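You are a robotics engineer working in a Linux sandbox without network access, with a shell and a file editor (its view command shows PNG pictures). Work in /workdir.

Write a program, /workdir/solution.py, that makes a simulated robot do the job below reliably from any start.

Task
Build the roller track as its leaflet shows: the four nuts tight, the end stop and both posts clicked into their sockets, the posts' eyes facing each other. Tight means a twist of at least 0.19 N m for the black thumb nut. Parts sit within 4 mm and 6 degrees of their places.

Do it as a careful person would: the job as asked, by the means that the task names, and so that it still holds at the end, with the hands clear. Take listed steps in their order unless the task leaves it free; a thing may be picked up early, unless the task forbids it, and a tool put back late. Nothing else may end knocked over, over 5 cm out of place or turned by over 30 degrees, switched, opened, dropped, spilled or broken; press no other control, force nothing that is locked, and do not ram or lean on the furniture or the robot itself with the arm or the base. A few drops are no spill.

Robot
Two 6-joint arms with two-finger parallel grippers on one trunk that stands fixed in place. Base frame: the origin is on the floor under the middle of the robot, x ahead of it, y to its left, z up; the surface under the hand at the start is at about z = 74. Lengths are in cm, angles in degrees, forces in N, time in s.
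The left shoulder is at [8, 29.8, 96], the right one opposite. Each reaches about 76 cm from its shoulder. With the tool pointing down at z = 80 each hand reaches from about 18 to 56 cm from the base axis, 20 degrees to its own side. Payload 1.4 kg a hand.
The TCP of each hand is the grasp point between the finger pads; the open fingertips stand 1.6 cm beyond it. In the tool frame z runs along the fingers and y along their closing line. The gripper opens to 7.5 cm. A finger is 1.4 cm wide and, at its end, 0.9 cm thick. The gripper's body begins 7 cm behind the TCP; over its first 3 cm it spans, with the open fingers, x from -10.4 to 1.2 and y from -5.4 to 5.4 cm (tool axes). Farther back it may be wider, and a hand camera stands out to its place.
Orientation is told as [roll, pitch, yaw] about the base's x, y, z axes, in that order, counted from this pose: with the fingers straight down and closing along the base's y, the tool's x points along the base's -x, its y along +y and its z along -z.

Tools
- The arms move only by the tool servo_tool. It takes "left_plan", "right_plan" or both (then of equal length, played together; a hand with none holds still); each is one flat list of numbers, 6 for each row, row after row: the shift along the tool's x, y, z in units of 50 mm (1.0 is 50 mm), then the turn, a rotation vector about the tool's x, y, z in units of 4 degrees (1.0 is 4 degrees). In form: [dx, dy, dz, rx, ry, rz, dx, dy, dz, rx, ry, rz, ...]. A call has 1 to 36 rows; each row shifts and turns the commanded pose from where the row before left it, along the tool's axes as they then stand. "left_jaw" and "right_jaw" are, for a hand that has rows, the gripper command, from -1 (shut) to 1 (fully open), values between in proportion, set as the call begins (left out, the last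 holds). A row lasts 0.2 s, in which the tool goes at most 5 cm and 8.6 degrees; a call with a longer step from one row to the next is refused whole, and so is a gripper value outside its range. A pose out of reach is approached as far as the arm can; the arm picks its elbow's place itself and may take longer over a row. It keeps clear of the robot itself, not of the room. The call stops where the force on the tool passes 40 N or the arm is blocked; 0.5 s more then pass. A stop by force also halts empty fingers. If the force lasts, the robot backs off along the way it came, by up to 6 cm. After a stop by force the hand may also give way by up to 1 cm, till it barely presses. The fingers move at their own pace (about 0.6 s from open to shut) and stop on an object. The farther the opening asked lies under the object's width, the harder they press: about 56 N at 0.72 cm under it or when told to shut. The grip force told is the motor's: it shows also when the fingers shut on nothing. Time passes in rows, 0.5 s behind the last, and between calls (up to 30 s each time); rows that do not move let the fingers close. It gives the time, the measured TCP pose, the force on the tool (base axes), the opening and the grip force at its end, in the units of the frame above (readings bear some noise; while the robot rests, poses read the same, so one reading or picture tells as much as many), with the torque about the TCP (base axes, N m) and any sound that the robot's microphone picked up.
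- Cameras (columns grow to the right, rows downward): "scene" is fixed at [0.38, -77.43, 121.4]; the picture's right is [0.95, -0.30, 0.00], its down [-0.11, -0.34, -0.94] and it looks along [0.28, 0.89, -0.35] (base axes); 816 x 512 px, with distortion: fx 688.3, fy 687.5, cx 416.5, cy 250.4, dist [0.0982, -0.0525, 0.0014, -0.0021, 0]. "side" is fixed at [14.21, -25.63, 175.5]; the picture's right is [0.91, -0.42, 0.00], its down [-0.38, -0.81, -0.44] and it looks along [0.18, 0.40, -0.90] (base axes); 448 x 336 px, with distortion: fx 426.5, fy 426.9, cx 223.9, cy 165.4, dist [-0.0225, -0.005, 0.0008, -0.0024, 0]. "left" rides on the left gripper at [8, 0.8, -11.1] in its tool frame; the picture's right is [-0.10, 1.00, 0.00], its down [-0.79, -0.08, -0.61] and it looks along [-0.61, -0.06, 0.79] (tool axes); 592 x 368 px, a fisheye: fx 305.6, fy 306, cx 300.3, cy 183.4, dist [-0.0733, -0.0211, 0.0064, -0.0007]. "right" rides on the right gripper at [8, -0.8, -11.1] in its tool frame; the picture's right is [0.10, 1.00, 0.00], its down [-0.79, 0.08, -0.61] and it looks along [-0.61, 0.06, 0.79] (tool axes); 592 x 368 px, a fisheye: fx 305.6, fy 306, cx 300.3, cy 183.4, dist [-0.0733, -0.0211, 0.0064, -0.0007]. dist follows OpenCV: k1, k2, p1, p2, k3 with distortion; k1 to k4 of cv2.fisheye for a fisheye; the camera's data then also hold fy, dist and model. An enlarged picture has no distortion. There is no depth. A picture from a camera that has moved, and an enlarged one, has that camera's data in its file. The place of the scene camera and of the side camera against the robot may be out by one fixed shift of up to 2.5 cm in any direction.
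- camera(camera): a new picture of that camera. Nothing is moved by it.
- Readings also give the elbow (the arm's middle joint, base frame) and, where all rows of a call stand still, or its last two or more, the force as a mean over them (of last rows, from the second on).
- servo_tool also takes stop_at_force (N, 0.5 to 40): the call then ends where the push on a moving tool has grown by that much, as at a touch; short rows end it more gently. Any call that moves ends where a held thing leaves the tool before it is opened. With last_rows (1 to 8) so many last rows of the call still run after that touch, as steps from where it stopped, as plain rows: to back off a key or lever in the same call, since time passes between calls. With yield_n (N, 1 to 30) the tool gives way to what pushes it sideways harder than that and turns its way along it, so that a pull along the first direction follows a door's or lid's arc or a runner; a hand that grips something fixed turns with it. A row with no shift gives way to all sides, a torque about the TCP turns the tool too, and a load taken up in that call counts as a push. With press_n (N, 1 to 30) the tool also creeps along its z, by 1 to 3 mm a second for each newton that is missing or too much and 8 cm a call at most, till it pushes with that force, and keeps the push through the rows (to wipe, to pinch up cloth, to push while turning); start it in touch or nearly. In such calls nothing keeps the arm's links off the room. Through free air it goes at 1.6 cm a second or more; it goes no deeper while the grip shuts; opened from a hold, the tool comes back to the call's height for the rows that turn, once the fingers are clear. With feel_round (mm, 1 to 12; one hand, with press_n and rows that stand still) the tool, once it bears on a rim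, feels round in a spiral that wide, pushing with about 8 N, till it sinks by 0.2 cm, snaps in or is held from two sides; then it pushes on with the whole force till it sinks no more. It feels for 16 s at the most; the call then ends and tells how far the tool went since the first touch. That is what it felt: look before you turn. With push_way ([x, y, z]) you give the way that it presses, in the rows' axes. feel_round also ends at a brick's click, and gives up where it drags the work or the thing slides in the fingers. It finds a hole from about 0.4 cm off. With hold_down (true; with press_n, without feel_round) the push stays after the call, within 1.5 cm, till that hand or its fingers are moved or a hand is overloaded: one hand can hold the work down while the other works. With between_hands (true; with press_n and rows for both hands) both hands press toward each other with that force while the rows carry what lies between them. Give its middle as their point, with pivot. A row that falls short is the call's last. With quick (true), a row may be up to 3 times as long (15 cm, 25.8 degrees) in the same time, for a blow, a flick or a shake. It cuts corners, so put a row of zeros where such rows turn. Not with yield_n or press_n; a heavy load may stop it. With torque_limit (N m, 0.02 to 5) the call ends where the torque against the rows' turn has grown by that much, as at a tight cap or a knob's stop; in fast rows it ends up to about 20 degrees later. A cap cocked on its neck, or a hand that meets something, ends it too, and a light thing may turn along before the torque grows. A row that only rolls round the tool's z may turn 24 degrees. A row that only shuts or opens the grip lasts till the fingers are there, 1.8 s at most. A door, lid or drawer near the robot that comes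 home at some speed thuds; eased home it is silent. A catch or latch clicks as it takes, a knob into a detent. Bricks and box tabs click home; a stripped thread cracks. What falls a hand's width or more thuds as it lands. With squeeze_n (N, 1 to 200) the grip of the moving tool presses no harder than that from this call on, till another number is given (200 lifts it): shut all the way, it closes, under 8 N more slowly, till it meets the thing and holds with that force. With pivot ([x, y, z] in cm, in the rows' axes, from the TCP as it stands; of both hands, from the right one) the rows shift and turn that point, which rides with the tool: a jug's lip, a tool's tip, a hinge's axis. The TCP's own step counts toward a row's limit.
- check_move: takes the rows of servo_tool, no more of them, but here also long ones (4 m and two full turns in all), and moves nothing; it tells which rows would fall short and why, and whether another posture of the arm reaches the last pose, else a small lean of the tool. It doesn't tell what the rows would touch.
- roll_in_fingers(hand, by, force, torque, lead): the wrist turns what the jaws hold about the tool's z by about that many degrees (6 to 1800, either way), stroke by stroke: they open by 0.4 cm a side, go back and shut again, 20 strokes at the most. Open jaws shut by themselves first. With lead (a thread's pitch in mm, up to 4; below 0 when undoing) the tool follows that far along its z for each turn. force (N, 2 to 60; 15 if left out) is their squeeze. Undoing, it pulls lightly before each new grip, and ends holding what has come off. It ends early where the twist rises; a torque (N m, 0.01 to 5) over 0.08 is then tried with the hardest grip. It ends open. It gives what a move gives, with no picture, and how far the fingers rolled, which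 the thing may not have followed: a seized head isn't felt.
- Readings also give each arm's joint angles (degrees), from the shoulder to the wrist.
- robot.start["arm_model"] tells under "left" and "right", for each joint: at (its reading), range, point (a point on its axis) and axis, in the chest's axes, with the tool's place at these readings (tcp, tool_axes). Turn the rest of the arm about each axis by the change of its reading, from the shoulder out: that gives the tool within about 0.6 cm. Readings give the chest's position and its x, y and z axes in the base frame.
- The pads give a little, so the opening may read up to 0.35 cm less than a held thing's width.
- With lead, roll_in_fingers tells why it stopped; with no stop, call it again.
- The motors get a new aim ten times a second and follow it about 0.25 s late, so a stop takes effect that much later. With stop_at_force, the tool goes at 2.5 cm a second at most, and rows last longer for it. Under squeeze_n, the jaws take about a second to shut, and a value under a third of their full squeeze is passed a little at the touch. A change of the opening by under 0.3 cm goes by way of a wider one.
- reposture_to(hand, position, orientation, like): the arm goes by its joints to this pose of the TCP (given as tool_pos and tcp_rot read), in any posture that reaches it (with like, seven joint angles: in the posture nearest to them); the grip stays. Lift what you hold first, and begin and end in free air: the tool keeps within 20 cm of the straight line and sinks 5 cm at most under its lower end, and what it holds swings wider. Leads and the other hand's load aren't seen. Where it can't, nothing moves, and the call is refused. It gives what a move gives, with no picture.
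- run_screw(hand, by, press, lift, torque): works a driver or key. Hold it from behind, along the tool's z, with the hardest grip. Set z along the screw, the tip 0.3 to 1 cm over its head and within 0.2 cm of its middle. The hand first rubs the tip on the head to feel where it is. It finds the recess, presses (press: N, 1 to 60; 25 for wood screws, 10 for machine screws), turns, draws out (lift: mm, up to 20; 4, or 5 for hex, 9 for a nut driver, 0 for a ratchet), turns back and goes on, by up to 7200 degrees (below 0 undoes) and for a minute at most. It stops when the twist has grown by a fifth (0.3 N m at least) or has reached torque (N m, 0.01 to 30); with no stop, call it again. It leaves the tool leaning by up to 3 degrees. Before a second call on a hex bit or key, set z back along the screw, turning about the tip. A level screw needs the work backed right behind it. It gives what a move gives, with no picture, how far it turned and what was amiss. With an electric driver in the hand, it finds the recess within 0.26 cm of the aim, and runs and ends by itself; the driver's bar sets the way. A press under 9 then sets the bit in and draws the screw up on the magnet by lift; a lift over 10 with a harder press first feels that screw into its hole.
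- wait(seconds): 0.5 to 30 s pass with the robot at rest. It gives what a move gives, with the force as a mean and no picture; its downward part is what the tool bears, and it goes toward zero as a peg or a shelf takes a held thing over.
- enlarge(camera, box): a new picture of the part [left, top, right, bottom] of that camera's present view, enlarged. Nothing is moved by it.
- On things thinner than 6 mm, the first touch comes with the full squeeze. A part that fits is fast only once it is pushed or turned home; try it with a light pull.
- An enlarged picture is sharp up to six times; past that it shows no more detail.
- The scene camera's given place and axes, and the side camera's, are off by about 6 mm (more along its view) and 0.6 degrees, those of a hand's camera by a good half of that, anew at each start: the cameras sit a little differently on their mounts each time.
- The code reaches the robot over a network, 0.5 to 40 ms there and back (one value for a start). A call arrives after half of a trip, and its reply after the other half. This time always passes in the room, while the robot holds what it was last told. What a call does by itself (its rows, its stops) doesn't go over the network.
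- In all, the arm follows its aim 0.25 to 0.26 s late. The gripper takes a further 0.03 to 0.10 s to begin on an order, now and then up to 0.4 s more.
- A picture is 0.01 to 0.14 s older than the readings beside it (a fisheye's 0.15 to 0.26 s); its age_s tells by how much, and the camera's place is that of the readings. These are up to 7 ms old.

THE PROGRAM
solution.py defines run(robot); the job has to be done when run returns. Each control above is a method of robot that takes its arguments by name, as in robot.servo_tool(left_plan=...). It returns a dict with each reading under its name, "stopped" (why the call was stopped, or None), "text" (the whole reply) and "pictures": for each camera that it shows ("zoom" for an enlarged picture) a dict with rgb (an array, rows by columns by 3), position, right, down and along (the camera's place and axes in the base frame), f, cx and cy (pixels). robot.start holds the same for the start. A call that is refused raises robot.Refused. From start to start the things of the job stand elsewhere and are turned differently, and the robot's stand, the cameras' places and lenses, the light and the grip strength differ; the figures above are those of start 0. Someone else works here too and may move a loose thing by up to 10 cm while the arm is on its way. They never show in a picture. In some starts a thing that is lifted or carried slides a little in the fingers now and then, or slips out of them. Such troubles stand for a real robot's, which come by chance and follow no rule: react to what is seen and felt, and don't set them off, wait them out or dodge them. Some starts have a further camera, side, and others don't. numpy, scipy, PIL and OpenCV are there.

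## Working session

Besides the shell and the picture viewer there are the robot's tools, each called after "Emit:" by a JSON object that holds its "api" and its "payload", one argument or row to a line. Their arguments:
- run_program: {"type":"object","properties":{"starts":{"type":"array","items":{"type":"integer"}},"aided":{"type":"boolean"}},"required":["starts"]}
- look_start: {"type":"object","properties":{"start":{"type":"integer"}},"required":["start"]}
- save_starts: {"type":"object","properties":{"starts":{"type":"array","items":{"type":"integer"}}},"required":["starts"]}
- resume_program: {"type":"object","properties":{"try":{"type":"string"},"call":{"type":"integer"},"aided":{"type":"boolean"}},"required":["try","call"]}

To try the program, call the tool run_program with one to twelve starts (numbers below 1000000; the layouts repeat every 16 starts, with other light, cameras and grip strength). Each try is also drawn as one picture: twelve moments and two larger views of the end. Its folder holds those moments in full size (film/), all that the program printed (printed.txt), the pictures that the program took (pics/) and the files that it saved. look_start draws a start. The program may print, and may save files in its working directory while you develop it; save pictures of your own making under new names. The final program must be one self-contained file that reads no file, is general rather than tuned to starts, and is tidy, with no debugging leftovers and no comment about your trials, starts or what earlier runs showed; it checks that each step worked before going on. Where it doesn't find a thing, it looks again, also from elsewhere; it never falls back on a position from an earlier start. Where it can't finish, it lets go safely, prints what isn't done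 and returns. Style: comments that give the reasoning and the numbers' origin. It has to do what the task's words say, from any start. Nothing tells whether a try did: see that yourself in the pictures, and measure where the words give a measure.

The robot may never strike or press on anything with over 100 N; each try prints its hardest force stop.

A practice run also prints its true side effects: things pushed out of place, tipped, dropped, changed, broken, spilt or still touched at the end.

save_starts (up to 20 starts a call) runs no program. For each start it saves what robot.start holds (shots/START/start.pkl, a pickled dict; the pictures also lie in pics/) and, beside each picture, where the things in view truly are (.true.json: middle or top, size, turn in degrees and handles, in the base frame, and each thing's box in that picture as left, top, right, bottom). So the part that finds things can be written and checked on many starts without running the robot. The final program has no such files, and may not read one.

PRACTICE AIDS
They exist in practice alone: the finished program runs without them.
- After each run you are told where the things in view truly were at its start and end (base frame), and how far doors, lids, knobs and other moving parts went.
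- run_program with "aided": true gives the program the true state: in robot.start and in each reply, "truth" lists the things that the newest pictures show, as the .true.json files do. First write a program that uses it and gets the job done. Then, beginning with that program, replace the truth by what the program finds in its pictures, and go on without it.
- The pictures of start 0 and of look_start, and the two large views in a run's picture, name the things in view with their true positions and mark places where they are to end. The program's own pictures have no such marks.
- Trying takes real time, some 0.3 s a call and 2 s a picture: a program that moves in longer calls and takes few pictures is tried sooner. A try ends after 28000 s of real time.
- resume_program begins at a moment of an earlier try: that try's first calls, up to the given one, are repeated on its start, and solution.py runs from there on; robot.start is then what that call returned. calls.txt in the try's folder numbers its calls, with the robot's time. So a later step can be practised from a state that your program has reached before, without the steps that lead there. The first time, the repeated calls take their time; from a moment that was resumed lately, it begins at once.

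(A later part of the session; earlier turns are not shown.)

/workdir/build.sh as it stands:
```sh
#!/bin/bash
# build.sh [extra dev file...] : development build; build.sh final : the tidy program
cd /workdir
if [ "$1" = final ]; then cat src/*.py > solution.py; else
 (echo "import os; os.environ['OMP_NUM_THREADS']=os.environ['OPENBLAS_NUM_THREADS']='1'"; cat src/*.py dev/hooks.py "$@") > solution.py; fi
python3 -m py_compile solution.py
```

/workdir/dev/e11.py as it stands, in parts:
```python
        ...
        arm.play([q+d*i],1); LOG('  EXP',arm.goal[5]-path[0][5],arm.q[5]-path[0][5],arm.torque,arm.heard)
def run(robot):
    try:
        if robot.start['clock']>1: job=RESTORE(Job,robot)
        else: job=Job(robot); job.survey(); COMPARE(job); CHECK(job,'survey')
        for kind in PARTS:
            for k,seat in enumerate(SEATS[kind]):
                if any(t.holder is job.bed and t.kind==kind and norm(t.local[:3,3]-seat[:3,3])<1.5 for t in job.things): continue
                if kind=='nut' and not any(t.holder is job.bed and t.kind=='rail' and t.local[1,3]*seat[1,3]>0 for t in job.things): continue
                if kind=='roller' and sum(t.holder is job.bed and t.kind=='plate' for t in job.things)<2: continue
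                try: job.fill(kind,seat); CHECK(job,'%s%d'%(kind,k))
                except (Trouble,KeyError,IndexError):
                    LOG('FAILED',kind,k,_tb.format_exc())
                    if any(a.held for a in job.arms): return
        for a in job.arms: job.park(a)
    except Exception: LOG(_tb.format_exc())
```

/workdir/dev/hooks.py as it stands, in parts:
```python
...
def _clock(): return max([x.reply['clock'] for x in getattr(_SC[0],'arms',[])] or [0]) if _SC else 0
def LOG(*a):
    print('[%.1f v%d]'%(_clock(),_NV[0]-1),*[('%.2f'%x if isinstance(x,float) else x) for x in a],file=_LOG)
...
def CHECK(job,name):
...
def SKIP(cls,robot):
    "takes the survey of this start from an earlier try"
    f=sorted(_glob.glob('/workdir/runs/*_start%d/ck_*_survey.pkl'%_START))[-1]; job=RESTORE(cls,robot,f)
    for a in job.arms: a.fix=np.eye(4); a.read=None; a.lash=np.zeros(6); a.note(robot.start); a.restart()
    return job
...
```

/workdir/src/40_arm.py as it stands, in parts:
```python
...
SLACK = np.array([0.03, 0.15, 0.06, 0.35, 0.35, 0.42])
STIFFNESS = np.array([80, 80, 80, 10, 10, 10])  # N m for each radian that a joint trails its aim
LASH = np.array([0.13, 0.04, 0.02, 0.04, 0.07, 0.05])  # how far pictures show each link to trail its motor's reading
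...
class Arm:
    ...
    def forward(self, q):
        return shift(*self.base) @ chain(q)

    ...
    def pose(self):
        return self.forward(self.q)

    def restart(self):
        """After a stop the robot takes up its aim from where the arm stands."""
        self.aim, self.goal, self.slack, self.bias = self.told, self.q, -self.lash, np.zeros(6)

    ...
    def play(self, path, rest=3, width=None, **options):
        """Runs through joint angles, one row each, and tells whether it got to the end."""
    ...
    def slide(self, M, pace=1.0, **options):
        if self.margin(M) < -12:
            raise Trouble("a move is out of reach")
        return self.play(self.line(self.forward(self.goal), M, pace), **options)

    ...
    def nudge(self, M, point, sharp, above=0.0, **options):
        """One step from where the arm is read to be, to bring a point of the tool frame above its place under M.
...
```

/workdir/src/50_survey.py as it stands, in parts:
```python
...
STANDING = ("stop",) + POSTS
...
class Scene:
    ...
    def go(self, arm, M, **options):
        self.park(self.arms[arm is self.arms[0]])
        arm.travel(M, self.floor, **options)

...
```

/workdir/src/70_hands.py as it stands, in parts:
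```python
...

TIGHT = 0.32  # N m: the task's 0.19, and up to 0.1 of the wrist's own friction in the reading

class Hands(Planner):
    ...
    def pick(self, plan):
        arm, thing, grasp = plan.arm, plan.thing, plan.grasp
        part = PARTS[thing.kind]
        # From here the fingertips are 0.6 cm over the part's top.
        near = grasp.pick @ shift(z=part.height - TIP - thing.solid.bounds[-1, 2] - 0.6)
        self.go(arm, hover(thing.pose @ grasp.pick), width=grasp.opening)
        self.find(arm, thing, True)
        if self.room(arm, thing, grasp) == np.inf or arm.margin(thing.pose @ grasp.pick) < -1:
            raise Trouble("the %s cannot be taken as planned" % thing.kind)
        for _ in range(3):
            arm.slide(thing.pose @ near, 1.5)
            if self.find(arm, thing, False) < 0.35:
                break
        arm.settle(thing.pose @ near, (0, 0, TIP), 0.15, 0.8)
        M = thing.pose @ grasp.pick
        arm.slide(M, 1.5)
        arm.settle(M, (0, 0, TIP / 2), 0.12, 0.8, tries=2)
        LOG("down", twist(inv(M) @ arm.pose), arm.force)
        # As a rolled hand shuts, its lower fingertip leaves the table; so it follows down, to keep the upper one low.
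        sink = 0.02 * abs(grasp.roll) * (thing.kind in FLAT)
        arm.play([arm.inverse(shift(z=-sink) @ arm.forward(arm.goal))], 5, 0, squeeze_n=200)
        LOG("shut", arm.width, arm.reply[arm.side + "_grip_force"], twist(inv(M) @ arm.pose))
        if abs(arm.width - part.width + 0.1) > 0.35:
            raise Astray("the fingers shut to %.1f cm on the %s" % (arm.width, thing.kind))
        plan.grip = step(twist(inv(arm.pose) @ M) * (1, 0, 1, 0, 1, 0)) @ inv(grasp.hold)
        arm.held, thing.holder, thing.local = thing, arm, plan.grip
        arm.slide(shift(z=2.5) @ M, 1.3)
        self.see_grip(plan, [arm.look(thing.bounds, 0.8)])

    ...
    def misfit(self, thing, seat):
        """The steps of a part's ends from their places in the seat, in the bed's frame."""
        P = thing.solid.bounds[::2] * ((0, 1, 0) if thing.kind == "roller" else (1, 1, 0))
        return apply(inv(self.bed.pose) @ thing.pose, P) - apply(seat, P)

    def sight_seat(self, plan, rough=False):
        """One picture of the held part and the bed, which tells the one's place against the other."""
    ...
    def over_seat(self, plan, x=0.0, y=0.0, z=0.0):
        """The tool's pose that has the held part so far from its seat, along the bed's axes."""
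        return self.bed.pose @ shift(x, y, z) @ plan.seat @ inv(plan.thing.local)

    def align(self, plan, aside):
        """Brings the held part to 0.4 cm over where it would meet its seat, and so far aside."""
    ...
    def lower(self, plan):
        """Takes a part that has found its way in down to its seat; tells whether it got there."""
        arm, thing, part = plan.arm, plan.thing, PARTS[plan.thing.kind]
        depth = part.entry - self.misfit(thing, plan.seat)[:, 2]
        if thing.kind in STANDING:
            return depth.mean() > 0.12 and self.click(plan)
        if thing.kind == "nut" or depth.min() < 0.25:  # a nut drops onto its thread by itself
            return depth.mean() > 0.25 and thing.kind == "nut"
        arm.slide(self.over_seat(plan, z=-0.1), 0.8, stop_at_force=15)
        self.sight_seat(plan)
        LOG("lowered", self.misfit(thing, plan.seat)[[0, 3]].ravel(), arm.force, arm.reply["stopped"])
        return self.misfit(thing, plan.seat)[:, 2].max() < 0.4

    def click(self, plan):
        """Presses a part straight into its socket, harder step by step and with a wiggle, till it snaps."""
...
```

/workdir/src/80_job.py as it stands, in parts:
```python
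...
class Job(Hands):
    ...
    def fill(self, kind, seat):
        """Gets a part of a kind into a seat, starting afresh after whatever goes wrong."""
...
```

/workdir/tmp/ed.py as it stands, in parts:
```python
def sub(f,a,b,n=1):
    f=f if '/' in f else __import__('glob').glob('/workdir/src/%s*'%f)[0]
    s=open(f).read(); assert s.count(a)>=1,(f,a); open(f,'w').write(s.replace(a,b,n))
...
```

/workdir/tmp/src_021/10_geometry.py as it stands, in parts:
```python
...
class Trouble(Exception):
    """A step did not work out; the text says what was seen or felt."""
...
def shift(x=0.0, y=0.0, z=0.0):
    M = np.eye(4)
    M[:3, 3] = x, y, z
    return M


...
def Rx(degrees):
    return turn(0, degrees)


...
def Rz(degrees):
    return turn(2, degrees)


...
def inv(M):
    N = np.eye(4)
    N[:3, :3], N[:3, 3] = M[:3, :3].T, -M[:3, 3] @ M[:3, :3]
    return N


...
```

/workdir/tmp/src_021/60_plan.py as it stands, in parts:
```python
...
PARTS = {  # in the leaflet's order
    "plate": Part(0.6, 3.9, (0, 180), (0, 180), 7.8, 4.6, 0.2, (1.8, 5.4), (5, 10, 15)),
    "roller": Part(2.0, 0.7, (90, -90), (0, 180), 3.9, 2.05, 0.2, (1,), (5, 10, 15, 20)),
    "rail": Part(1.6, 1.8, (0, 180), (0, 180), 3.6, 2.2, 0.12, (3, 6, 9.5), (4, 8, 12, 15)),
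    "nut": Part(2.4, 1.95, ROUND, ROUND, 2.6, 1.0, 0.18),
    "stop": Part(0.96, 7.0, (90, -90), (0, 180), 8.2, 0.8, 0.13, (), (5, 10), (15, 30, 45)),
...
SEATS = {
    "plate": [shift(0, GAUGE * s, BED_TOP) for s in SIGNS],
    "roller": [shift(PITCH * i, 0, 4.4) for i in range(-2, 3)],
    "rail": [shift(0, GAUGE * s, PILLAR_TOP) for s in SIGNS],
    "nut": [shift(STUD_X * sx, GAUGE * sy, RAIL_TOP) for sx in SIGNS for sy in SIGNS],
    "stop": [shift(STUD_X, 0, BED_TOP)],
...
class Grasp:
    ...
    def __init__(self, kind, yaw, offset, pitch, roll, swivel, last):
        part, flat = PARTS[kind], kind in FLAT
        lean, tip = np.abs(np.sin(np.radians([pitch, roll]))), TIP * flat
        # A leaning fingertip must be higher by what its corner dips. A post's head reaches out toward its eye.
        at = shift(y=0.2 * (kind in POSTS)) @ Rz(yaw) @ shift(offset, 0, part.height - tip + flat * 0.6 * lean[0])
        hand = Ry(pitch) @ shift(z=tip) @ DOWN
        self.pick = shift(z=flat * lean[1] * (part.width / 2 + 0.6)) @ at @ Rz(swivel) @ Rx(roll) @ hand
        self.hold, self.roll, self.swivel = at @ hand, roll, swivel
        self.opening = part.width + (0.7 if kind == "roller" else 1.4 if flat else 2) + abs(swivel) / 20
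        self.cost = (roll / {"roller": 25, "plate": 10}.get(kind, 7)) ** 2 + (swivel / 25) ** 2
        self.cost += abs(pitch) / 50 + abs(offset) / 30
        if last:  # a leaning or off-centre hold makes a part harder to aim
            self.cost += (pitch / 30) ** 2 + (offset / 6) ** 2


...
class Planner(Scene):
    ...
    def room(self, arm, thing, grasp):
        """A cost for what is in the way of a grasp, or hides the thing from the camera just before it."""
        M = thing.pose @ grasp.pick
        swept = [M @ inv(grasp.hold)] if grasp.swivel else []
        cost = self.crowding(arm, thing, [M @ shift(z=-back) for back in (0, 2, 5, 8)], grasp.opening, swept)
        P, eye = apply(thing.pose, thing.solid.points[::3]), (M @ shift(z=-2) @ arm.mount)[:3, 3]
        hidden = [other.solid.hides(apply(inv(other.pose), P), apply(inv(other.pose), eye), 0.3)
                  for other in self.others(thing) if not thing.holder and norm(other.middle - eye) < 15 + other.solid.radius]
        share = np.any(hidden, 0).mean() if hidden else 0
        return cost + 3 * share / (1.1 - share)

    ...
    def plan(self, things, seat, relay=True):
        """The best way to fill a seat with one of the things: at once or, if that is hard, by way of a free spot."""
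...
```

```bash
cd /workdir && grep -H -E "TROUBLE|FAILED|CHECK [a-z]*[0-9]" runs/021_*/log.txt | sed 's/runs.021_start//; s/.log.txt//; s/Traceback.*//; s/ cpu.*//; s/CHECK //; s/ v[0-9]*\]/]/' | awk -F: '{if($1!=p){printf "\n%s: ",$1;p=$1}; $1=""; printf "%s;", substr($0,1,70)}' | cut -c1-1500
```

```text
32:  [168.9] plate0; [200.4] plate1; [234.1] roller0; [270.6] roller1; [307.7] roller2; [351.9] roller3; [389.4] roller4; [474.2] rail0; [514.6] rail1; [806.2] nut0; [1082.4] nut1; [1347.3] nut2; [1381.8] TROUBLE the fingers shut to 0.0 cm on the nut ; [1432.3] TROUBLE the nut does not show where it was ; [1451.1] FAILED nut 3 ; [1481.1] TROUBLE the stop cannot be taken as planned ; [1621.4] TROUBLE the stop does not go in ; [1726.7] stop0; [1769.8] reflector0; [1812.4] sender0;
33:  [155.7] plate0; [196.1] plate1; [229.3] roller0; [269.3] roller1; [280.7] TROUBLE the roller does not show where it was ; [428.2] FAILED roller 2 ; [482.3] roller3; [515.2] roller4; [581.4] rail0; [633.4] TROUBLE the fingers shut to 0.0 cm on the rail ; [673.9] FAILED rail 1 ; [946.8] nut0; [1368.3] TROUBLE the nut does not get tight ; [1390.8] TROUBLE the nut cannot be taken as planned ; [1573.9] TROUBLE the nut does not go in ; [1733.6] TROUBLE the nut does not go in ; [1735.4] FAILED nut 2 ;
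34:  [158.4] plate0; [196.6] plate1; [230.8] roller0; [268.8] roller1; [308.2] roller2; [341.6] roller3; [380.4] roller4; [474.1] TROUBLE the rail is not in its seat ; [534.3] rail0; [556.2] TROUBLE the rail does not show where it was ; [732.0] FAILED rail 1 ; [1026.9] nut0; [1311.5] nut2; [1416.8] TROUBLE the stop does not go in ; [1516.2] TROUBLE the stop does not go in ; [1615.3] TROUBLE the stop does not go in ; [1727.2] TROUBLE the stop does not go in ; [1832.0] TROUBLE the stop does not go in ; [1953.6] TROUBLE the stop does not go in ; [2059.3] TROUBLE the stop does not go in ; [2152.9] TROUBLE the stop does not click ; [2166.5] FAILED stop 0 ; [2192.2] TROUBLE the bed does not show where it was ; [2235.6] TROUBLE the bed does not show where it was ; [2283.8] TROUBLE the bed does not show where it was ; [2327.3] TROUBLE the bed does not show where it was ; [2372.0] TROUBLE the bed does not show where it was ; [2407.6] TROUBLE the bed does not show where it was ; [2440.9] TROUBLE the bed does not show where it was ; [2484.8] TROUBLE the bed does not show where it was ; [2503.4] FAILED reflector 0 ; [2563.2] TROUBLE the sender is not in its seat snappop; [2702.4] FAILED sender 0 ;
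35:  [148.2] plate0; [183.8] plate1; [214.0] roller0; [248.9] roller1; [284.7] roller2; [325.9] roller3; [366.9] roller4; [417.1] rail0; [496.1] rail1; [595.4] TROUBLE the nut does not go in ; [903.0] nut0; [1201.2] nut1; [1526.0] nut2; [1647.4] TROUBLE the nut does not go in ; [1981.8] nut3; [2091.4] TROUBLE the stop does not go in ; [2269.6] TROUBLE the stop does not go in ; [2300.5] TROUBLE the fingers shut to 0.0 cm on the stop ; [2452.4] FAILED stop 0 ; [2496.8] reflector0; [2544.0] sender0;
36:  [251.6] TROUBLE the plate does not go in ; [395.8] TROUBLE the plate does not go in ; [542.2] TROUBLE the plate does not go in ; [565.9] TROUBLE the fingers shut to 0.0 cm on the plate ; [577.4] FAILED plate 0 ; [583.8] TROUBLE the plate does not show where it was ; [595.9] FAILED plate 1 ; [733.6] TROUBLE the rail does not go in ; [851.2] TROUBLE the rail does not go in ; [964.3] TROUBLE the rail does not go in ; [1075.2] TROUBLE the rail does not go in ; [1197.5] TROUBLE the rail does not go in ; [1329.5] TROUBLE the rail does not go in ; [1445.8] TROUBLE the rail does not go in ; [1459.5] FAILED rail 0 ; [1499.8] rail1; [1781.5] nut1; [2054.3] nut3; [2109.7] stop0; [2254.5] TROUBLE the reflector does not go in ; [2401.7] TROUBLE the reflector does not go in snappopsnappop; [2464.2] reflector0; [2495.9] sender0;
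37:  [164.9] plate0; [200.5] plate1; [233.9] roller0; [269.6] roller1; [307.1] roller2; [342.6] roller3; [385.8] roller4; [458.9] rail0; [458.9] FAILED rail 1 ; [720.8] nut0; [1016.0] nut2; [1066.7] TROUBLE the stop does not click ; [1183.2] TROUBLE the stop does not go in ; [1301.3] TROUBLE the stop does not go in ; [1412.8] TROUBLE the stop does not go in ; [1530.1] TROUBLE the stop does not go in ; [1636.7] TROUBLE the stop does not go in ; [1754.7] TROUBLE the stop does not go in ; [1872.7] TROUBLE the stop does not go in ; [1886.3] FAILED stop 0 ; [1886.3] FAILED reflector 0 ; [1928.8] sender0;
39:  [152.5] plate0; [206.4] plate1; [246.8] roller0; [292.4] roller1; [331.9] roller2; [368.3] roller3; [408.9] roller4; [520.1] TROUBLE the rail does not show where it was ; [687.5] FAILED rail 0 ; [759.3] rail1; [1038.3] nut1; [1063.6] TROUBLE the fingers shut to 0.0 cm on the nut ; [1133.4] TROUBLE the nut slipped out of the fingers ; [1322.3] TROUBLE the nut does not go in ; [1469.2] TROUBLE the nut does not go in ; [1620.3] TROUBLE the nut does not go in ; [1774.1] TROUBLE the nut does not go in ; [1925.6] TROUBLE the nut does not go in ; [2085.1] TROUBLE the nut does not go in ; [2101.3] FAILED nut 3 ; [2228.9] stop0; [2266.5] reflector0; [2305.1] sender0;
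40:  [147.1] plate0; [180.9] plate1; [180.9] FAILED roller 0 ; [180.9] FAILED roller 1 ; [180.9] FAILED roller 2 ; [180.9] FAILED roller 3 ; [180.9] FAILED roller 4 ; [274.1] rail0; [289.9] TROUBLE the rail slipped out of the fingers ; [361.6] rail1; [629.4] nut0; [705.0] TROUBLE the nut does not go in ; [723.8] FAILED nut 1 ;
42:  [153.4] plate0; [201.0] TROUBLE the plate is not in its seat ; [211.4] FAILED plate 1 ; [360.6] TROUBLE the rail does not go in ; [362.3] FAILED rail 0 ;
43:  [152.8] plate0; [196.9] TROUBLE the plate is not in its seat ; [207.3] FAILED plate 1 ; [227.4] TROUBLE the rail slipped out of the fingers ; [410.3] FAILED rail 0 ; [447.8] TROUBLE a move is out of reach ; [450.7] FAILED rail 1 ;
```

```bash
cd /workdir && cat tmp/ed.py && PYTHONPATH=tmp python3 - <<'E'
from ed import *
sub('40',"STIFFNESS = np.array([80, 80, 80, 10, 10, 10])","STIFFNESS = np.array([250, 250, 200, 15, 9, 8])")
sub('60',"""        self.pick = shift(z=flat * lean[1] * (part.width / 2 + 0.6)) @ at @ Rz(swivel) @ Rx(roll) @ hand
        self.hold, self.roll, self.swivel = at @ hand, roll, swivel
        self.opening = part.width + (0.7 if kind == "roller" else 1.4 if flat else 2) + abs(swivel) / 20
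        self.cost = (roll / {"roller": 25, "plate": 10}.get(kind, 7)) ** 2 + (swivel / 25) ** 2
""","""        slot = shift(z=(0.7 - part.height) * (kind == "plate"))  # a plate can only tilt about the rack's slot
        self.pick = shift(z=flat * lean[1] * (part.width / 2 + 0.6)) @ at @ Rz(swivel) @ slot @ Rx(roll) @ inv(slot) @ hand
        self.hold, self.roll, self.swivel = at @ hand, roll, swivel
        self.opening = part.width + (0.7 if kind == "roller" else 1.4 if flat else 2) + abs(swivel) / 20
        self.opening += abs(roll) / 12 * (kind == "plate")
        self.cost = (roll / {"roller": 25}.get(kind, 7)) ** 2 + (swivel / 25) ** 2
""")
sub('60',"""        swept = [M @ inv(grasp.hold)] if grasp.swivel else []
""","""        swept = [M @ inv(grasp.hold)] if grasp.swivel else []
        if thing.kind == "plate" and thing.holder:
            # Tilted away from the rack's middle, a plate wedges in its slot and takes the rack along.
            if (thing.local @ grasp.pick @ inv(grasp.hold))[1, 2] * np.sign(thing.local[1, 3]) > 0.1:
                return np.inf
""")
sub('70',"""        arm.slide(shift(z=2.5) @ M, 1.3)
""","""        up = (M @ inv(grasp.hold))[:3, 2] if thing.kind == "plate" else np.array([0, 0, 1])
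        arm.slide(shift(*2.5 * up) @ M, 1.3)
""")
sub('70',"""        depth = part.entry - self.misfit(thing, plan.seat)[:, 2]
        if thing.kind in STANDING:
            return depth.mean() > 0.12 and self.click(plan)
""","""        depth = part.entry - self.misfit(thing, plan.seat)[:, 2]
        if thing.kind in STANDING:
            return depth.mean() > 0.12 and self.click(plan)
        if depth.mean() > 0.08 and depth.min() < 0.25:  # the peck may only have fallen short
            arm.slide(shift(z=-0.3) @ arm.forward(arm.goal))
            depth = part.entry - 0.05 - self.misfit(thing, plan.seat)[:, 2]
            LOG("deeper", depth[[0, 3]], arm.force)
""")
sub('70',"TIGHT = 0.32  # N m: the task's 0.19, and up to 0.1 of the wrist's own friction in the reading","TIGHT = 0.38  # N m: the task's 0.19, up to 0.1 of the wrist's own friction in the reading, and a margin")
E
python3 - <<'E'
import re
s=open('/workdir/dev/e11.py').read(); i=s.index('def run(robot)'); open('/workdir/dev/e11.py','w').write(s[i:])
E
cat > dev/e12.py <<'E'
_ins=Hands.insert
def feel_insert(self, plan):
    arm, thing, part = plan.arm, plan.thing, PARTS[plan.thing.kind]
    if thing.kind=='plate' or _START%2==0: return _ins(self,plan)
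    self.go(arm, self.over_seat(plan, z=part.clear))
    arm.heard = ""
    self.sight_seat(plan, True)
    if thing.kind == "stop":
        arm.slide(self.over_seat(plan, 1.7, 0, part.clear), 1.5)
        arm.slide(self.over_seat(plan, 1.7, 0, part.entry + 0.9), 1.5)
        self.sight_seat(plan)
        self.align(plan, (1.7, 0))
    arm.slide(self.over_seat(plan, z=part.entry + 0.6), 1.5)
    for k in range(3):
        aside=np.zeros(2)
        self.align(plan, aside); self.sight_seat(plan); self.align(plan, aside)
        arm.nudge(self.over_seat(plan, *aside, part.entry), thing.local[:3, 3], 9, 0.05)
        LOG("landed", self.misfit(thing, plan.seat)[[0, 3]].ravel(), arm.force)
        arm.play([],2,press_n=12 if thing.kind in STANDING else 8,feel_round=3,push_way=(arm.pose[:3,:3].T@(0,0,-1)).tolist()); arm.restart()
        LOG("FEEL", arm.reply['text'].split('\n')[0][:400], self.misfit(thing, plan.seat)[[0, 3]].ravel(), arm.force, arm.heard); print(arm.reply['text'])
        self.sight_seat(plan)
        LOG("felt", self.misfit(thing, plan.seat)[[0, 3]].ravel(), arm.force)
        if "snap" in arm.heard.split("pop")[-1] or self.lower(plan): return
        arm.slide(self.over_seat(plan, *aside, part.entry + 0.6))
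    raise Trouble("the %s does not go in" % thing.kind)
Hands.insert=feel_insert
Job.tighten=lambda *a: None
TRIES=1
def run(robot):
    try:
        job=SKIP(Job,robot)
        for kind,k in (('stop',0),('sender',0),('plate',0),('rail',0),('nut',0),('nut',2)):
            if kind=='nut' and not any(t.holder is job.bed and t.kind=='rail' for t in job.things): continue
            if _clock()>600: break
            try:
                try: job.fill(kind,SEATS[kind][k])
                except Trouble:
                    if _clock()>600 or any(a.held for a in job.arms): raise
                    job.fill(kind,SEATS[kind][k])
                CHECK(job,'%s%d'%(kind,k))
            except (Trouble,KeyError,IndexError):
                LOG('FAILED',kind,k,_tb.format_exc())
                if any(a.held for a in job.arms): return
    except Exception: LOG(_tb.format_exc())
E
sed -i 's/^TRIES=1/TRIES=2/; s/for kind,k in (.*):/for kind,k in (("stop",0),("plate",0),("rail",0),("nut",0),("nut",2),("reflector",0)):/' dev/e12.py
python3 - <<'E'
s=open('/workdir/dev/e12.py').read()
a=s.index("                try: job.fill"); b=s.index("                CHECK(job")
s=s[:a]+"                job.fill(kind,SEATS[kind][k])\n"+s[b:]
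open('/workdir/dev/e12.py','w').write(s)
E
./build.sh dev/e12.py
```

```text
def sub(f,a,b,n=1):
    f=f if '/' in f else __import__('glob').glob('/workdir/src/%s*'%f)[0]
    s=open(f).read(); assert s.count(a)>=1,(f,a); open(f,'w').write(s.replace(a,b,n))
def cut(f,a,b,new):
    "replaces from a up to (not including) b"
    f=f if '/' in f else __import__('glob').glob('/workdir/src/%s*'%f)[0]
    s=open(f).read(); i=s.index(a); j=s.index(b,i) if b else len(s); open(f,'w').write(s[:i]+new+s[j:])
```

Emit:
{"api": "run_program", "payload": {
  "starts": [32,33,34,35,37,36]
}}

```text
start 32: the program ran to its end; ended at 845 s after 404 calls; force stops 2, the hardest at 48 N; side effects: none; picture: runs/024_start32/film.png
truly, at the start (base frame, cm): track bed middle [31.3, 27.6, 77.9], turned -95.0 degrees; notched side plate middle [50.4, 30.7, 77.1], turned -111.0 degrees; guide rail middle [50.0, -5.5, 74.6], turned -90.0 degrees; notched side plate middle [55.3, 28.8, 77.1], turned -111.0 degrees; guide rail middle [57.3, 5.8, 74.6], turned -96.0 degrees; track roller middle [29.3, 6.5, 76.0], turned -90.0 degrees; track roller middle [29.3, 2.9, 76.0], turned -90.0 degrees; track roller middle [29.3, -0.7, 76.0], turned -90.0 degrees; track roller middle [29.3, -4.3, 76.0], turned -90.0 degrees; track roller middle [29.3, -7.9, 76.0], turned -90.0 degrees; black thumb nut middle [39.8, 8.9, 74.7], turned 82.0 degrees; black thumb nut middle [39.9, -10.7, 74.7], turned -100.0 degrees; black thumb nut middle [21.8, -5.5, 74.7], turned -131.0 degrees; black thumb nut middle [42.1, -16.2, 74.7], turned -91.0 degrees; light sender middle [45.4, 6.0, 78.2], turned 102.0 degrees; reflector post middle [43.0, -2.4, 78.2], turned -102.0 degrees
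truly, at the end (base frame, cm): track bed middle [31.3, 27.6, 77.9], turned -95.0 degrees; notched side plate middle [34.9, 27.3, 77.3], turned 85.0 degrees; guide rail middle [34.9, 27.2, 80.2], turned 85.0 degrees; notched side plate middle [55.3, 28.8, 77.1], turned -110.0 degrees; guide rail middle [57.3, 5.8, 74.6], turned -96.0 degrees; track roller middle [30.1, 6.4, 76.0], turned -91.0 degrees; track roller middle [30.0, 2.8, 76.0], turned -90.0 degrees; track roller middle [30.0, -0.8, 76.0], turned -90.0 degrees; track roller middle [30.0, -4.4, 76.0], turned -90.0 degrees; track roller middle [30.0, -8.0, 76.0], turned -90.0 degrees; black thumb nut middle [37.5, 20.9, 76.2], turned 78.0 degrees; black thumb nut middle [33.9, 16.5, 82.1], turned 33.0 degrees; black thumb nut middle [21.8, -5.5, 74.7], turned -131.0 degrees; black thumb nut middle [35.8, 38.1, 82.1], turned 62.0 degrees; light sender middle [45.4, 6.0, 78.2], turned 102.0 degrees; reflector post middle [43.0, -2.4, 78.2], turned -102.0 degrees
Trying again: the nut is not in its seat
Trying again: the nut is not in its seat
Trying again: the nut is not in its seat

start 33: the program ran to its end; ended at 253 s after 145 calls; force stops 1, the hardest at 41 N; side effects: none; picture: runs/024_start33/film.png
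truly, at the start (base frame, cm): track bed middle [43.9, 29.2, 77.9], turned -93.0 degrees; notched side plate middle [57.0, 21.1, 77.1], turned -91.0 degrees; guide rail middle [61.7, -4.5, 74.6], turned -91.0 degrees; notched side plate middle [62.2, 21.0, 77.1], turned -91.0 degrees; guide rail middle [67.2, -9.8, 74.6], turned -94.0 degrees; track roller middle [38.8, 2.6, 76.0], turned -83.0 degrees; track roller middle [39.2, -1.0, 76.0], turned -83.0 degrees; track roller middle [39.7, -4.5, 76.0], turned -83.0 degrees; track roller middle [40.1, -8.1, 76.0], turned -83.0 degrees; track roller middle [40.5, -11.7, 76.0], turned -83.0 degrees; black thumb nut middle [41.1, 11.1, 74.7], turned -69.0 degrees; black thumb nut middle [48.2, -11.5, 74.7], turned 85.0 degrees; black thumb nut middle [55.5, -16.3, 74.7], turned 92.0 degrees; black thumb nut middle [57.5, 2.1, 74.7], turned -31.0 degrees; light sender middle [48.3, -4.7, 78.2], turned 26.0 degrees; reflector post middle [68.8, 32.7, 78.2], turned 125.0 degrees
truly, at the end (base frame, cm): track bed middle [43.9, 29.2, 77.9], turned -93.0 degrees; notched side plate middle [47.5, 29.0, 77.3], turned 87.0 degrees; guide rail middle [61.7, -4.5, 74.6], turned -91.0 degrees; notched side plate middle [62.2, 21.0, 77.1], turned -91.0 degrees; guide rail middle [67.2, -9.8, 74.6], turned -94.0 degrees; track roller middle [38.8, 2.6, 76.0], turned -83.0 degrees; track roller middle [39.2, -1.0, 76.0], turned -83.0 degrees; track roller middle [39.7, -4.5, 76.0], turned -83.0 degrees; track roller middle [40.1, -8.1, 76.0], turned -83.0 degrees; track roller middle [40.5, -11.7, 76.0], turned -83.0 degrees; black thumb nut middle [41.1, 11.1, 74.7], turned -69.0 degrees; black thumb nut middle [48.2,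 -11.5, 74.7], turned 85.0 degrees; black thumb nut middle [55.5, -16.3, 74.7], turned 92.0 degrees; black thumb nut middle [57.5, 2.1, 74.7], turned -31.0 degrees; light sender middle [48.3, -4.7, 78.2], turned 26.0 degrees; reflector post middle [50.1, 28.9, 79.2], turned -93.0 degrees
]
right_torque: [-0.03, 0.03, -0.05]
right_width: 0.54
right_grip_force: 0.1
right_joint angles: [-30.0, -2.0, 0.0, 98.8, 75.2, 42.0, -99.4]
right_elbow: [6.75, -30.68, 122.32]
left joints allow a turn about the tool's z of: [130.0, -110.0]
the left tool went since the first touch: [0.11, 0.0, -0.03]
chest position: [-0.0, 0.0, 96.0]
chest axes: [[1.0, 0.0, 0.0001], [0.0, 1.0, 0.0001], [-0.0001, -0.0001, 1.0]]
clock: 130.5
left_tool_pos: [43.25, 18.61, 82.09]
left_tcp_rot: [0.4, 0.2, -8.1]
left_ft_force: [-2.3, -0.1, 1.1]
left_mean force: [0.77, -0.2, 5.71]
left_torque: [0.14, 0.21, 0.02]
left_width: 0.87
left_grip_force: 53.3
left_joint angles: [16.2, 42.8, 0.0, 82.5, 54.9, 90.4, 8.2]
left_elbow: [25.27, 24.37, 115.54]
right_tool_pos: [36.59, -36.74, 103.98]
right_tcp_rot: [-21.2, -44.7, 81.7]
right_ft_force: [-0.6, 0.0, -0.8]
right_mean force: [0.15, 0.1, -0.1]
right_torque: [0.0, -0.04, -0.02]
right_width: 0.54
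right_grip_force: 0.1
right_joint angles: [-30.0, -2.0, 0.0, 98.8, 75.2, 42.0, -99.4]
right_elbow: [6.75, -30.68, 122.32]
left joints allow a turn about the tool's z of: [130.0, -110.0]
the left tool went since the first touch: [-0.04, -0.02, -0.08]
chest position: [0.01, 0.0, 96.0]
chest axes: [[1.0, 0.0, 0.0], [0.0, 1.0, 0.0], [0.0, 0.0, 1.0]]
heard: snap
stops so far: 1, the hardest at 41 N
stopped in row 2 (left hand): it sank and bears again, or is held from two sides; the commanded pose is now the measured one
clock: 244.3
left_tool_pos: [49.53, 28.4, 82.91]
left_tcp_rot: [2.2, -0.8, 81.9]
left_ft_force: [3.3, -0.9, 5.4]
left_mean force: [-0.05, 0.37, 5.3]
left_torque: [0.28, 0.16, -0.02]
left_width: 1.83
left_grip_force: 53.5
left_joint angles: [-3.1, 45.9, 0.0, 74.9, 61.2, 91.2, 78.8]
left_elbow: [26.91, 31.05, 114.36]
right_tool_pos: [36.59, -36.75, 103.98]
right_tcp_rot: [-21.2, -44.8, 81.7]
right_ft_force: [0.4, -0.2, 0.5]
right_mean force: [-0.16, 0.13, -0.04]
right_torque: [-0.03, 0.01, 0.0]
right_width: 0.54
right_grip_force: 0.2
right_joint angles: [-30.0, -1.9, 0.0, 98.8, 75.2, 42.0, -99.4]
right_elbow: [7.05, -30.64, 122.39]
left joints allow a turn about the tool's z of: [200.0, -30.0]
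the left tool went since the first touch: [0.04, 0.0, -0.09]
chest position: [-0.0, -0.01, 96.0]
chest axes: [[1.0, 0.0, 0.0001], [0.0, 1.0, 0.0001], [-0.0001, -0.0001, 1.0]]
heard: snap
stops so far: 1, the hardest at 41 N
stopped in row 2 (left hand): it sank and bears again, or is held from two sides; the commanded pose is now the measured one

start 34: the program ran to its end; ended at 623 s after 291 calls; force stops 0; side effects: none; picture: runs/024_start34/film.png
truly, at the start (base frame, cm): track bed middle [33.9, 32.3, 77.9], turned -95.0 degrees; notched side plate middle [46.7, 31.0, 77.1], turned -90.0 degrees; guide rail middle [53.2, 2.1, 74.6], turned 93.0 degrees; notched side plate middle [51.9, 31.0, 77.1], turned -90.0 degrees; guide rail middle [58.2, 8.5, 74.6], turned -87.0 degrees; track roller middle [31.1, 12.6, 76.0], turned -91.0 degrees; track roller middle [31.1, 9.0, 76.0], turned -91.0 degrees; track roller middle [31.1, 5.4, 76.0], turned -91.0 degrees; track roller middle [31.0, 1.8, 76.0], turned -91.0 degrees; track roller middle [31.0, -1.8, 76.0], turned -91.0 degrees; black thumb nut middle [57.1, 28.2, 74.7], turned 37.0 degrees; black thumb nut middle [50.3, 44.9, 74.7], turned 158.0 degrees; black thumb nut middle [45.5, 4.1, 74.7], turned 36.0 degrees; black thumb nut middle [33.3, -7.6, 74.7], turned 103.0 degrees; light sender middle [56.7, 23.6, 78.2], turned 83.0 degrees; reflector post middle [42.4, 14.3, 78.2], turned -72.0 degrees
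truly, at the end (base frame, cm): track bed middle [33.9, 32.3, 77.9], turned -95.0 degrees; notched side plate middle [37.4, 32.0, 77.3], turned 85.0 degrees; guide rail middle [37.4, 32.0, 80.2], turned -95.0 degrees; notched side plate middle [51.9, 31.0, 77.1], turned -90.0 degrees; guide rail middle [58.2, 8.5, 74.6], turned -87.0 degrees; track roller middle [31.1, 12.6, 76.0], turned -91.0 degrees; track roller middle [31.1, 9.0, 76.0], turned -91.0 degrees; track roller middle [31.1, 5.4, 76.0], turned -91.0 degrees; track roller middle [31.0, 1.8, 76.0], turned -91.0 degrees; track roller middle [31.0, -1.8, 76.0], turned -91.0 degrees; black thumb nut middle [57.1, 28.2, 74.7], turned 37.0 degrees; black thumb nut middle [38.4, 42.7, 82.1], turned -99.0 degrees; black thumb nut middle [45.5, 4.1, 74.7], turned 36.0 degrees; black thumb nut middle [36.5, 21.2, 82.1], turned 70.0 degrees; light sender middle [56.7, 23.6, 78.2], turned 83.0 degrees; reflector post middle [40.0, 31.7, 79.2], turned -95.0 degrees
Trying again: the nut is not in its seat
Trying again: the nut is not in its seat

start 35: the program ran to its end; ended at 668 s after 315 calls; force stops 0; side effects: none; picture: runs/024_start35/film.png
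truly, at the start (base frame, cm): track bed middle [34.3, 36.5, 77.9], turned 91.0 degrees; notched side plate middle [50.2, 37.5, 77.1], turned -108.0 degrees; guide rail middle [50.5, -10.6, 74.6], turned -2.0 degrees; notched side plate middle [55.1, 35.9, 77.1], turned -108.0 degrees; guide rail middle [54.7, 6.8, 74.6], turned 120.0 degrees; track roller middle [29.8, 12.2, 76.0], turned -93.0 degrees; track roller middle [29.7, 8.6, 76.0], turned -93.0 degrees; track roller middle [29.5, 5.0, 76.0], turned -93.0 degrees; track roller middle [29.3, 1.4, 76.0], turned -93.0 degrees; track roller middle [29.2, -2.2, 76.0], turned -93.0 degrees; black thumb nut middle [58.4, 21.6, 74.7], turned 124.0 degrees; black thumb nut middle [20.4, 5.2, 74.7], turned -171.0 degrees; black thumb nut middle [22.4, 22.5, 74.7], turned -41.0 degrees; black thumb nut middle [22.5, -11.8, 74.7], turned -129.0 degrees; light sender middle [32.5, 19.0, 78.2], turned -160.0 degrees; reflector post middle [44.0, 20.0, 78.2], turned -4.0 degrees
truly, at the end (base frame, cm): track bed middle [34.3, 36.5, 77.9], turned 91.0 degrees; notched side plate middle [30.6, 36.5, 77.3], turned -89.0 degrees; guide rail middle [50.5, -10.6, 74.6], turned -2.0 degrees; notched side plate middle [55.2, 35.9, 77.1], turned -108.0 degrees; guide rail middle [30.7, 36.4, 80.2], turned -89.0 degrees; track roller middle [29.8, 12.2, 76.0], turned -93.0 degrees; track roller middle [29.7, 8.6, 76.0], turned -93.0 degrees; track roller middle [29.5, 5.0, 76.0], turned -93.0 degrees; track roller middle [29.3, 1.4, 76.0], turned -93.0 degrees; track roller middle [29.2, -2.2, 76.0], turned -93.0 degrees; black thumb nut middle [30.4, 47.2, 82.1], turned 33.0 degrees; black thumb nut middle [20.4, 5.2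, 74.7], turned -171.0 degrees; black thumb nut middle [22.4, 22.5, 74.7], turned -41.0 degrees; black thumb nut middle [22.5, -11.8, 74.7], turned -129.0 degrees; light sender middle [32.5, 19.0, 78.2], turned -160.0 degrees; reflector post middle [44.0, 20.0, 78.2], turned -4.0 degrees
8]
right_tool_pos: [37.3, -37.23, 104.78]
right_tcp_rot: [-29.1, -40.4, 92.2]
right_ft_force: [0.1, 0.3, -0.4]
right_mean force: [-0.03, 0.09, -0.07]
right_torque: [0.03, -0.01, -0.02]
right_width: 0.47
right_grip_force: 0.1
right_joint angles: [-30.1, -2.3, 0.0, 97.8, 75.3, 42.4, -107.4]
right_elbow: [6.47, -30.39, 122.52]
left joints allow a turn about the tool's z of: [90.0, -160.0]
the left tool went since the first touch: [0.01, 0.01, -0.07]
chest position: [0.0, -0.01, 96.01]
chest axes: [[1.0, 0.0, 0.0001], [0.0, 1.0, 0.0001], [-0.0001, -0.0001, 1.0]]
heard: snap
stopped in row 2 (left hand): it sank and bears again, or is held from two sides; the commanded pose is now the measured one
clock: 399.6
left_tool_pos: [30.69, 36.36, 82.01]
left_tcp_rot: [-3.1, -13.5, 89.8]
left_ft_force: [0.1, 2.0, 7.9]
left_mean force: [-0.44, -0.06, 7.13]
left_torque: [-0.22, 0.0, 0.01]
left_width: 1.5
left_grip_force: 53.1
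left_joint angles: [-15.9, 4.7, 0.0, 137.7, 30.8, 102.1, 72.9]
left_elbow: [9.83, 31.2, 122.39]
right_tool_pos: [37.29, -37.22, 104.78]
right_tcp_rot: [-29.1, -40.4, 92.2]
right_ft_force: [0.1, 0.6, 0.5]
right_mean force: [0.0, 0.01, 0.06]
right_torque: [-0.01, 0.0, -0.03]
right_width: 0.47
right_grip_force: 0.0
right_joint angles: [-30.1, -2.3, 0.0, 97.8, 75.3, 42.4, -107.4]
right_elbow: [6.47, -30.39, 122.52]
left joints allow a turn about the tool's z of: [210.0, -40.0]
the left tool went since the first touch: [0.04, 0.02, -0.06]
chest position: [0.0, 0.0, 96.01]
chest axes: [[1.0, 0.0, 0.0001], [0.0, 1.0, 0.0], [-0.0001, 0.0, 1.0]]
clock: 484.0
left_tool_pos: [28.99, 49.28, 83.52]
left_tcp_rot: [-3.4, 21.1, 145.7]
left_ft_force: [-3.7, -5.5, 11.1]
left_mean force: [-2.1, -1.24, 8.33]
left_torque: [0.45, -0.28, 0.01]
left_width: 2.22
left_grip_force: 53.4
left_joint angles: [-59.7, 14.9, 0.0, 130.2, 32.8, 68.8, 87.0]
left_elbow: [10.4, 37.45, 121.53]
right_tool_pos: [37.29, -37.22, 104.78]
right_tcp_rot: [-29.1, -40.4, 92.2]
right_ft_force: [0.1, -0.3, -0.5]
right_mean force: [0.03, 0.05, 0.01]
right_torque: [-0.01, -0.02, 0.02]
right_width: 0.47
right_grip_force: 0.1
right_joint angles: [-30.1, -2.3, 0.0, 97.8, 75.3, 42.4, -107.4]
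right_elbow: [6.47, -30.39, 122.52]
left joints allow a turn about the tool's z of: [220.0, -20.0]
the left tool went since the first touch: [-0.07, 0.09, -0.13]
chest position: [-0.01, -0.03, 96.01]
chest axes: [[1.0, 0.0, 0.0002], [0.0, 1.0, 0.0003], [-0.0002, -0.0003, 1.0]]
Trying again: the nut is not in its seat

start 37: the program ran to its end; ended at 440 s after 205 calls; force stops 0; side effects: none; picture: runs/024_start37/film.png
truly, at the start (base frame, cm): track bed middle [43.3, 34.0, 77.9], turned -81.0 degrees; notched side plate middle [56.8, 24.9, 77.1], turned -93.0 degrees; guide rail middle [59.7, 0.3, 74.6], turned -74.0 degrees; notched side plate middle [62.0, 24.6, 77.1], turned -93.0 degrees; guide rail middle [68.0, 13.3, 74.6], turned 97.0 degrees; track roller middle [39.3, 6.4, 76.0], turned -90.0 degrees; track roller middle [39.3, 2.8, 76.0], turned -90.0 degrees; track roller middle [39.3, -0.8, 76.0], turned -90.0 degrees; track roller middle [39.3, -4.4, 76.0], turned -90.0 degrees; track roller middle [39.3, -8.0, 76.0], turned -90.0 degrees; black thumb nut middle [34.1, 13.2, 74.7], turned 100.0 degrees; black thumb nut middle [50.5, -14.1, 74.7], turned -140.0 degrees; black thumb nut middle [40.3, 12.3, 74.7], turned 126.0 degrees; black thumb nut middle [31.7, 5.0, 74.7], turned 135.0 degrees; light sender middle [48.5, -8.9, 78.2], turned -15.0 degrees; reflector post middle [67.1, -7.9, 78.2], turned -155.0 degrees
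truly, at the end (base frame, cm): track bed middle [43.3, 34.0, 77.9], turned -81.0 degrees; notched side plate middle [46.9, 34.6, 77.3], turned 99.0 degrees; guide rail middle [47.0, 34.6, 80.2], turned -81.0 degrees; notched side plate middle [62.0, 24.6, 77.1], turned -92.0 degrees; guide rail middle [68.0, 13.3, 74.6], turned 97.0 degrees; track roller middle [39.3, 6.4, 76.0], turned -90.0 degrees; track roller middle [39.4, 2.8, 76.0], turned -90.0 degrees; track roller middle [39.3, -0.8, 76.0], turned -90.0 degrees; track roller middle [39.3, -4.4, 76.0], turned -90.0 degrees; track roller middle [39.3, -8.0, 76.0], turned -90.0 degrees; black thumb nut middle [48.5, 23.9, 82.1], turned 102.0 degrees; black thumb nut middle [50.5, -14.1, 74.7], turned -140.0 degrees; black thumb nut middle [40.3, 12.3, 74.7], turned 126.0 degrees; black thumb nut middle [45.3, 45.2, 82.1], turned 47.0 degrees; light sender middle [48.5, -8.9, 78.2], turned -15.0 degrees; reflector post middle [67.1, -7.9, 78.2], turned -155.0 degrees
0.42, 0.04, -0.39]
left_width: 1.49
left_grip_force: 53.9
left_joint angles: [-19.0, 43.0, 0.0, 85.5, 59.3, 55.9, -103.1]
left_elbow: [24.89, 36.54, 115.29]
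right_tool_pos: [35.83, -36.1, 103.85]
right_tcp_rot: [-20.7, -45.4, 84.9]
right_ft_force: [-0.6, 0.1, -0.4]
right_mean force: [0.02, 0.02, 0.01]
right_torque: [0.0, -0.03, 0.01]
right_width: 0.58
right_grip_force: 0.1
right_joint angles: [-30.2, -1.3, 0.0, 98.5, 79.4, 41.2, -104.8]
right_elbow: [7.17, -30.74, 122.3]
left joints allow a turn about the tool's z of: [10.0, -230.0]
the left tool went since the first touch: [0.0, -0.01, -0.04]
chest position: [-0.02, 0.02, 96.0]
chest axes: [[1.0, 0.0, 0.0002], [0.0, 1.0, 0.0], [-0.0002, 0.0, 1.0]]
clock: 197.2
left_tool_pos: [48.58, 23.89, 83.32]
left_tcp_rot: [-0.3, 3.6, -4.2]
left_ft_force: [3.1, 0.1, 12.5]
left_mean force: [0.4, 0.05, 8.39]
left_torque: [-0.13, 0.06, -0.33]
left_width: 2.27
left_grip_force: 54.1
left_joint angles: [7.6, 56.1, 0.0, 56.0, 71.4, 89.5, 3.4]
left_elbow: [29.75, 26.96, 110.69]
right_tool_pos: [35.83, -36.1, 103.85]
right_tcp_rot: [-20.7, -45.4, 84.9]
right_ft_force: [0.0, 0.1, -0.9]
right_mean force: [0.0, 0.04, 0.03]
right_torque: [0.01, 0.01, 0.02]
right_width: 0.58
right_grip_force: 0.1
right_joint angles: [-30.2, -1.3, 0.0, 98.5, 79.4, 41.2, -104.8]
right_elbow: [7.17, -30.74, 122.3]
left joints allow a turn about the tool's z of: [120.0, -110.0]
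the left tool went since the first touch: [0.01, 0.0, -0.04]
chest position: [-0.01, 0.01, 96.0]
chest axes: [[1.0, 0.0, 0.0002], [0.0, 1.0, 0.0001], [-0.0002, -0.0001, 1.0]]
clock: 253.5
left_tool_pos: [45.4, 44.88, 83.0]
left_tcp_rot: [-2.5, 0.8, -81.2]
left_ft_force: [1.8, 0.2, 9.3]
left_mean force: [-0.24, -1.92, 8.42]
left_torque: [-0.22, -0.13, 0.05]
left_width: 2.34
left_grip_force: 54.1
left_joint angles: [-14.3, 40.0, 0.0, 85.4, 57.0, 91.0, -95.5]
left_elbow: [24.46, 34.58, 115.93]
right_tool_pos: [35.83, -36.1, 103.85]
right_tcp_rot: [-20.7, -45.4, 84.9]
right_ft_force: [0.6, -0.8, -0.3]
right_mean force: [0.03, 0.02, 0.02]
right_torque: [0.01, -0.02, 0.01]
right_width: 0.58
right_grip_force: 0.0
right_joint angles: [-30.2, -1.3, 0.0, 98.5, 79.4, 41.2, -104.8]
right_elbow: [7.17, -30.74, 122.3]
left joints allow a turn about the tool's z of: [20.0, -220.0]
the left tool went since the first touch: [0.0, 0.01, -0.13]
chest position: [-0.01, 0.01, 96.0]
chest axes: [[1.0, 0.0, 0.0002], [0.0, 1.0, 0.0002], [-0.0002, -0.0002, 1.0]]
Trying again: the nut is not in its seat

start 36: the program ran to its end; ended at 623 s after 298 calls; force stops 0; side effects: none; picture: runs/024_start36/film.png
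truly, at the start (base frame, cm): track bed middle [44.6, 27.1, 77.9], turned -90.0 degrees; notched side plate middle [59.2, 30.0, 77.1], turned -92.0 degrees; guide rail middle [62.9, 1.6, 74.6], turned -85.0 degrees; notched side plate middle [64.4, 29.8, 77.1], turned -92.0 degrees; guide rail middle [67.2, 1.0, 74.6], turned -90.0 degrees; track roller middle [42.4, 5.8, 76.0], turned -96.0 degrees; track roller middle [42.1, 2.2, 76.0], turned -96.0 degrees; track roller middle [41.7, -1.3, 76.0], turned -96.0 degrees; track roller middle [41.4, -4.9, 76.0], turned -96.0 degrees; track roller middle [41.0, -8.5, 76.0], turned -96.0 degrees; black thumb nut middle [32.0, 19.3, 74.7], turned 167.0 degrees; black thumb nut middle [31.9, -9.8, 74.7], turned -114.0 degrees; black thumb nut middle [55.5, 8.7, 74.7], turned -49.0 degrees; black thumb nut middle [45.4, -14.8, 74.7], turned -33.0 degrees; light sender middle [53.6, -7.6, 78.2], turned -113.0 degrees; reflector post middle [35.8, -14.8, 78.2], turned 65.0 degrees
truly, at the end (base frame, cm): track bed middle [44.6, 27.1, 77.9], turned -90.0 degrees; notched side plate middle [48.2, 27.0, 77.3], turned 90.0 degrees; guide rail middle [48.1, 27.1, 80.2], turned 90.0 degrees; notched side plate middle [64.5, 29.8, 77.1], turned -92.0 degrees; guide rail middle [67.2, 1.0, 74.6], turned -90.0 degrees; track roller middle [42.4, 5.8, 76.0], turned -96.0 degrees; track roller middle [42.1, 2.2, 76.0], turned -96.0 degrees; track roller middle [41.7, -1.3, 76.0], turned -96.0 degrees; track roller middle [41.4, -4.9, 76.0], turned -96.0 degrees; track roller middle [41.0, -8.5, 76.0], turned -96.0 degrees; black thumb nut middle [48.2, 16.3, 82.1], turned 175.0 degrees; black thumb nut middle [31.9, -9.8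, 74.7], turned -114.0 degrees; black thumb nut middle [48.2, 37.9, 82.1], turned 180.0 degrees; black thumb nut middle [45.4, -14.8, 74.7], turned -33.0 degrees; light sender middle [53.6, -7.6, 78.2], turned -113.0 degrees; reflector post middle [35.8, -14.8, 78.2], turned 65.0 degrees
Trying again: the nut is not in its seat
Trying again: the nut is not in its seat
```

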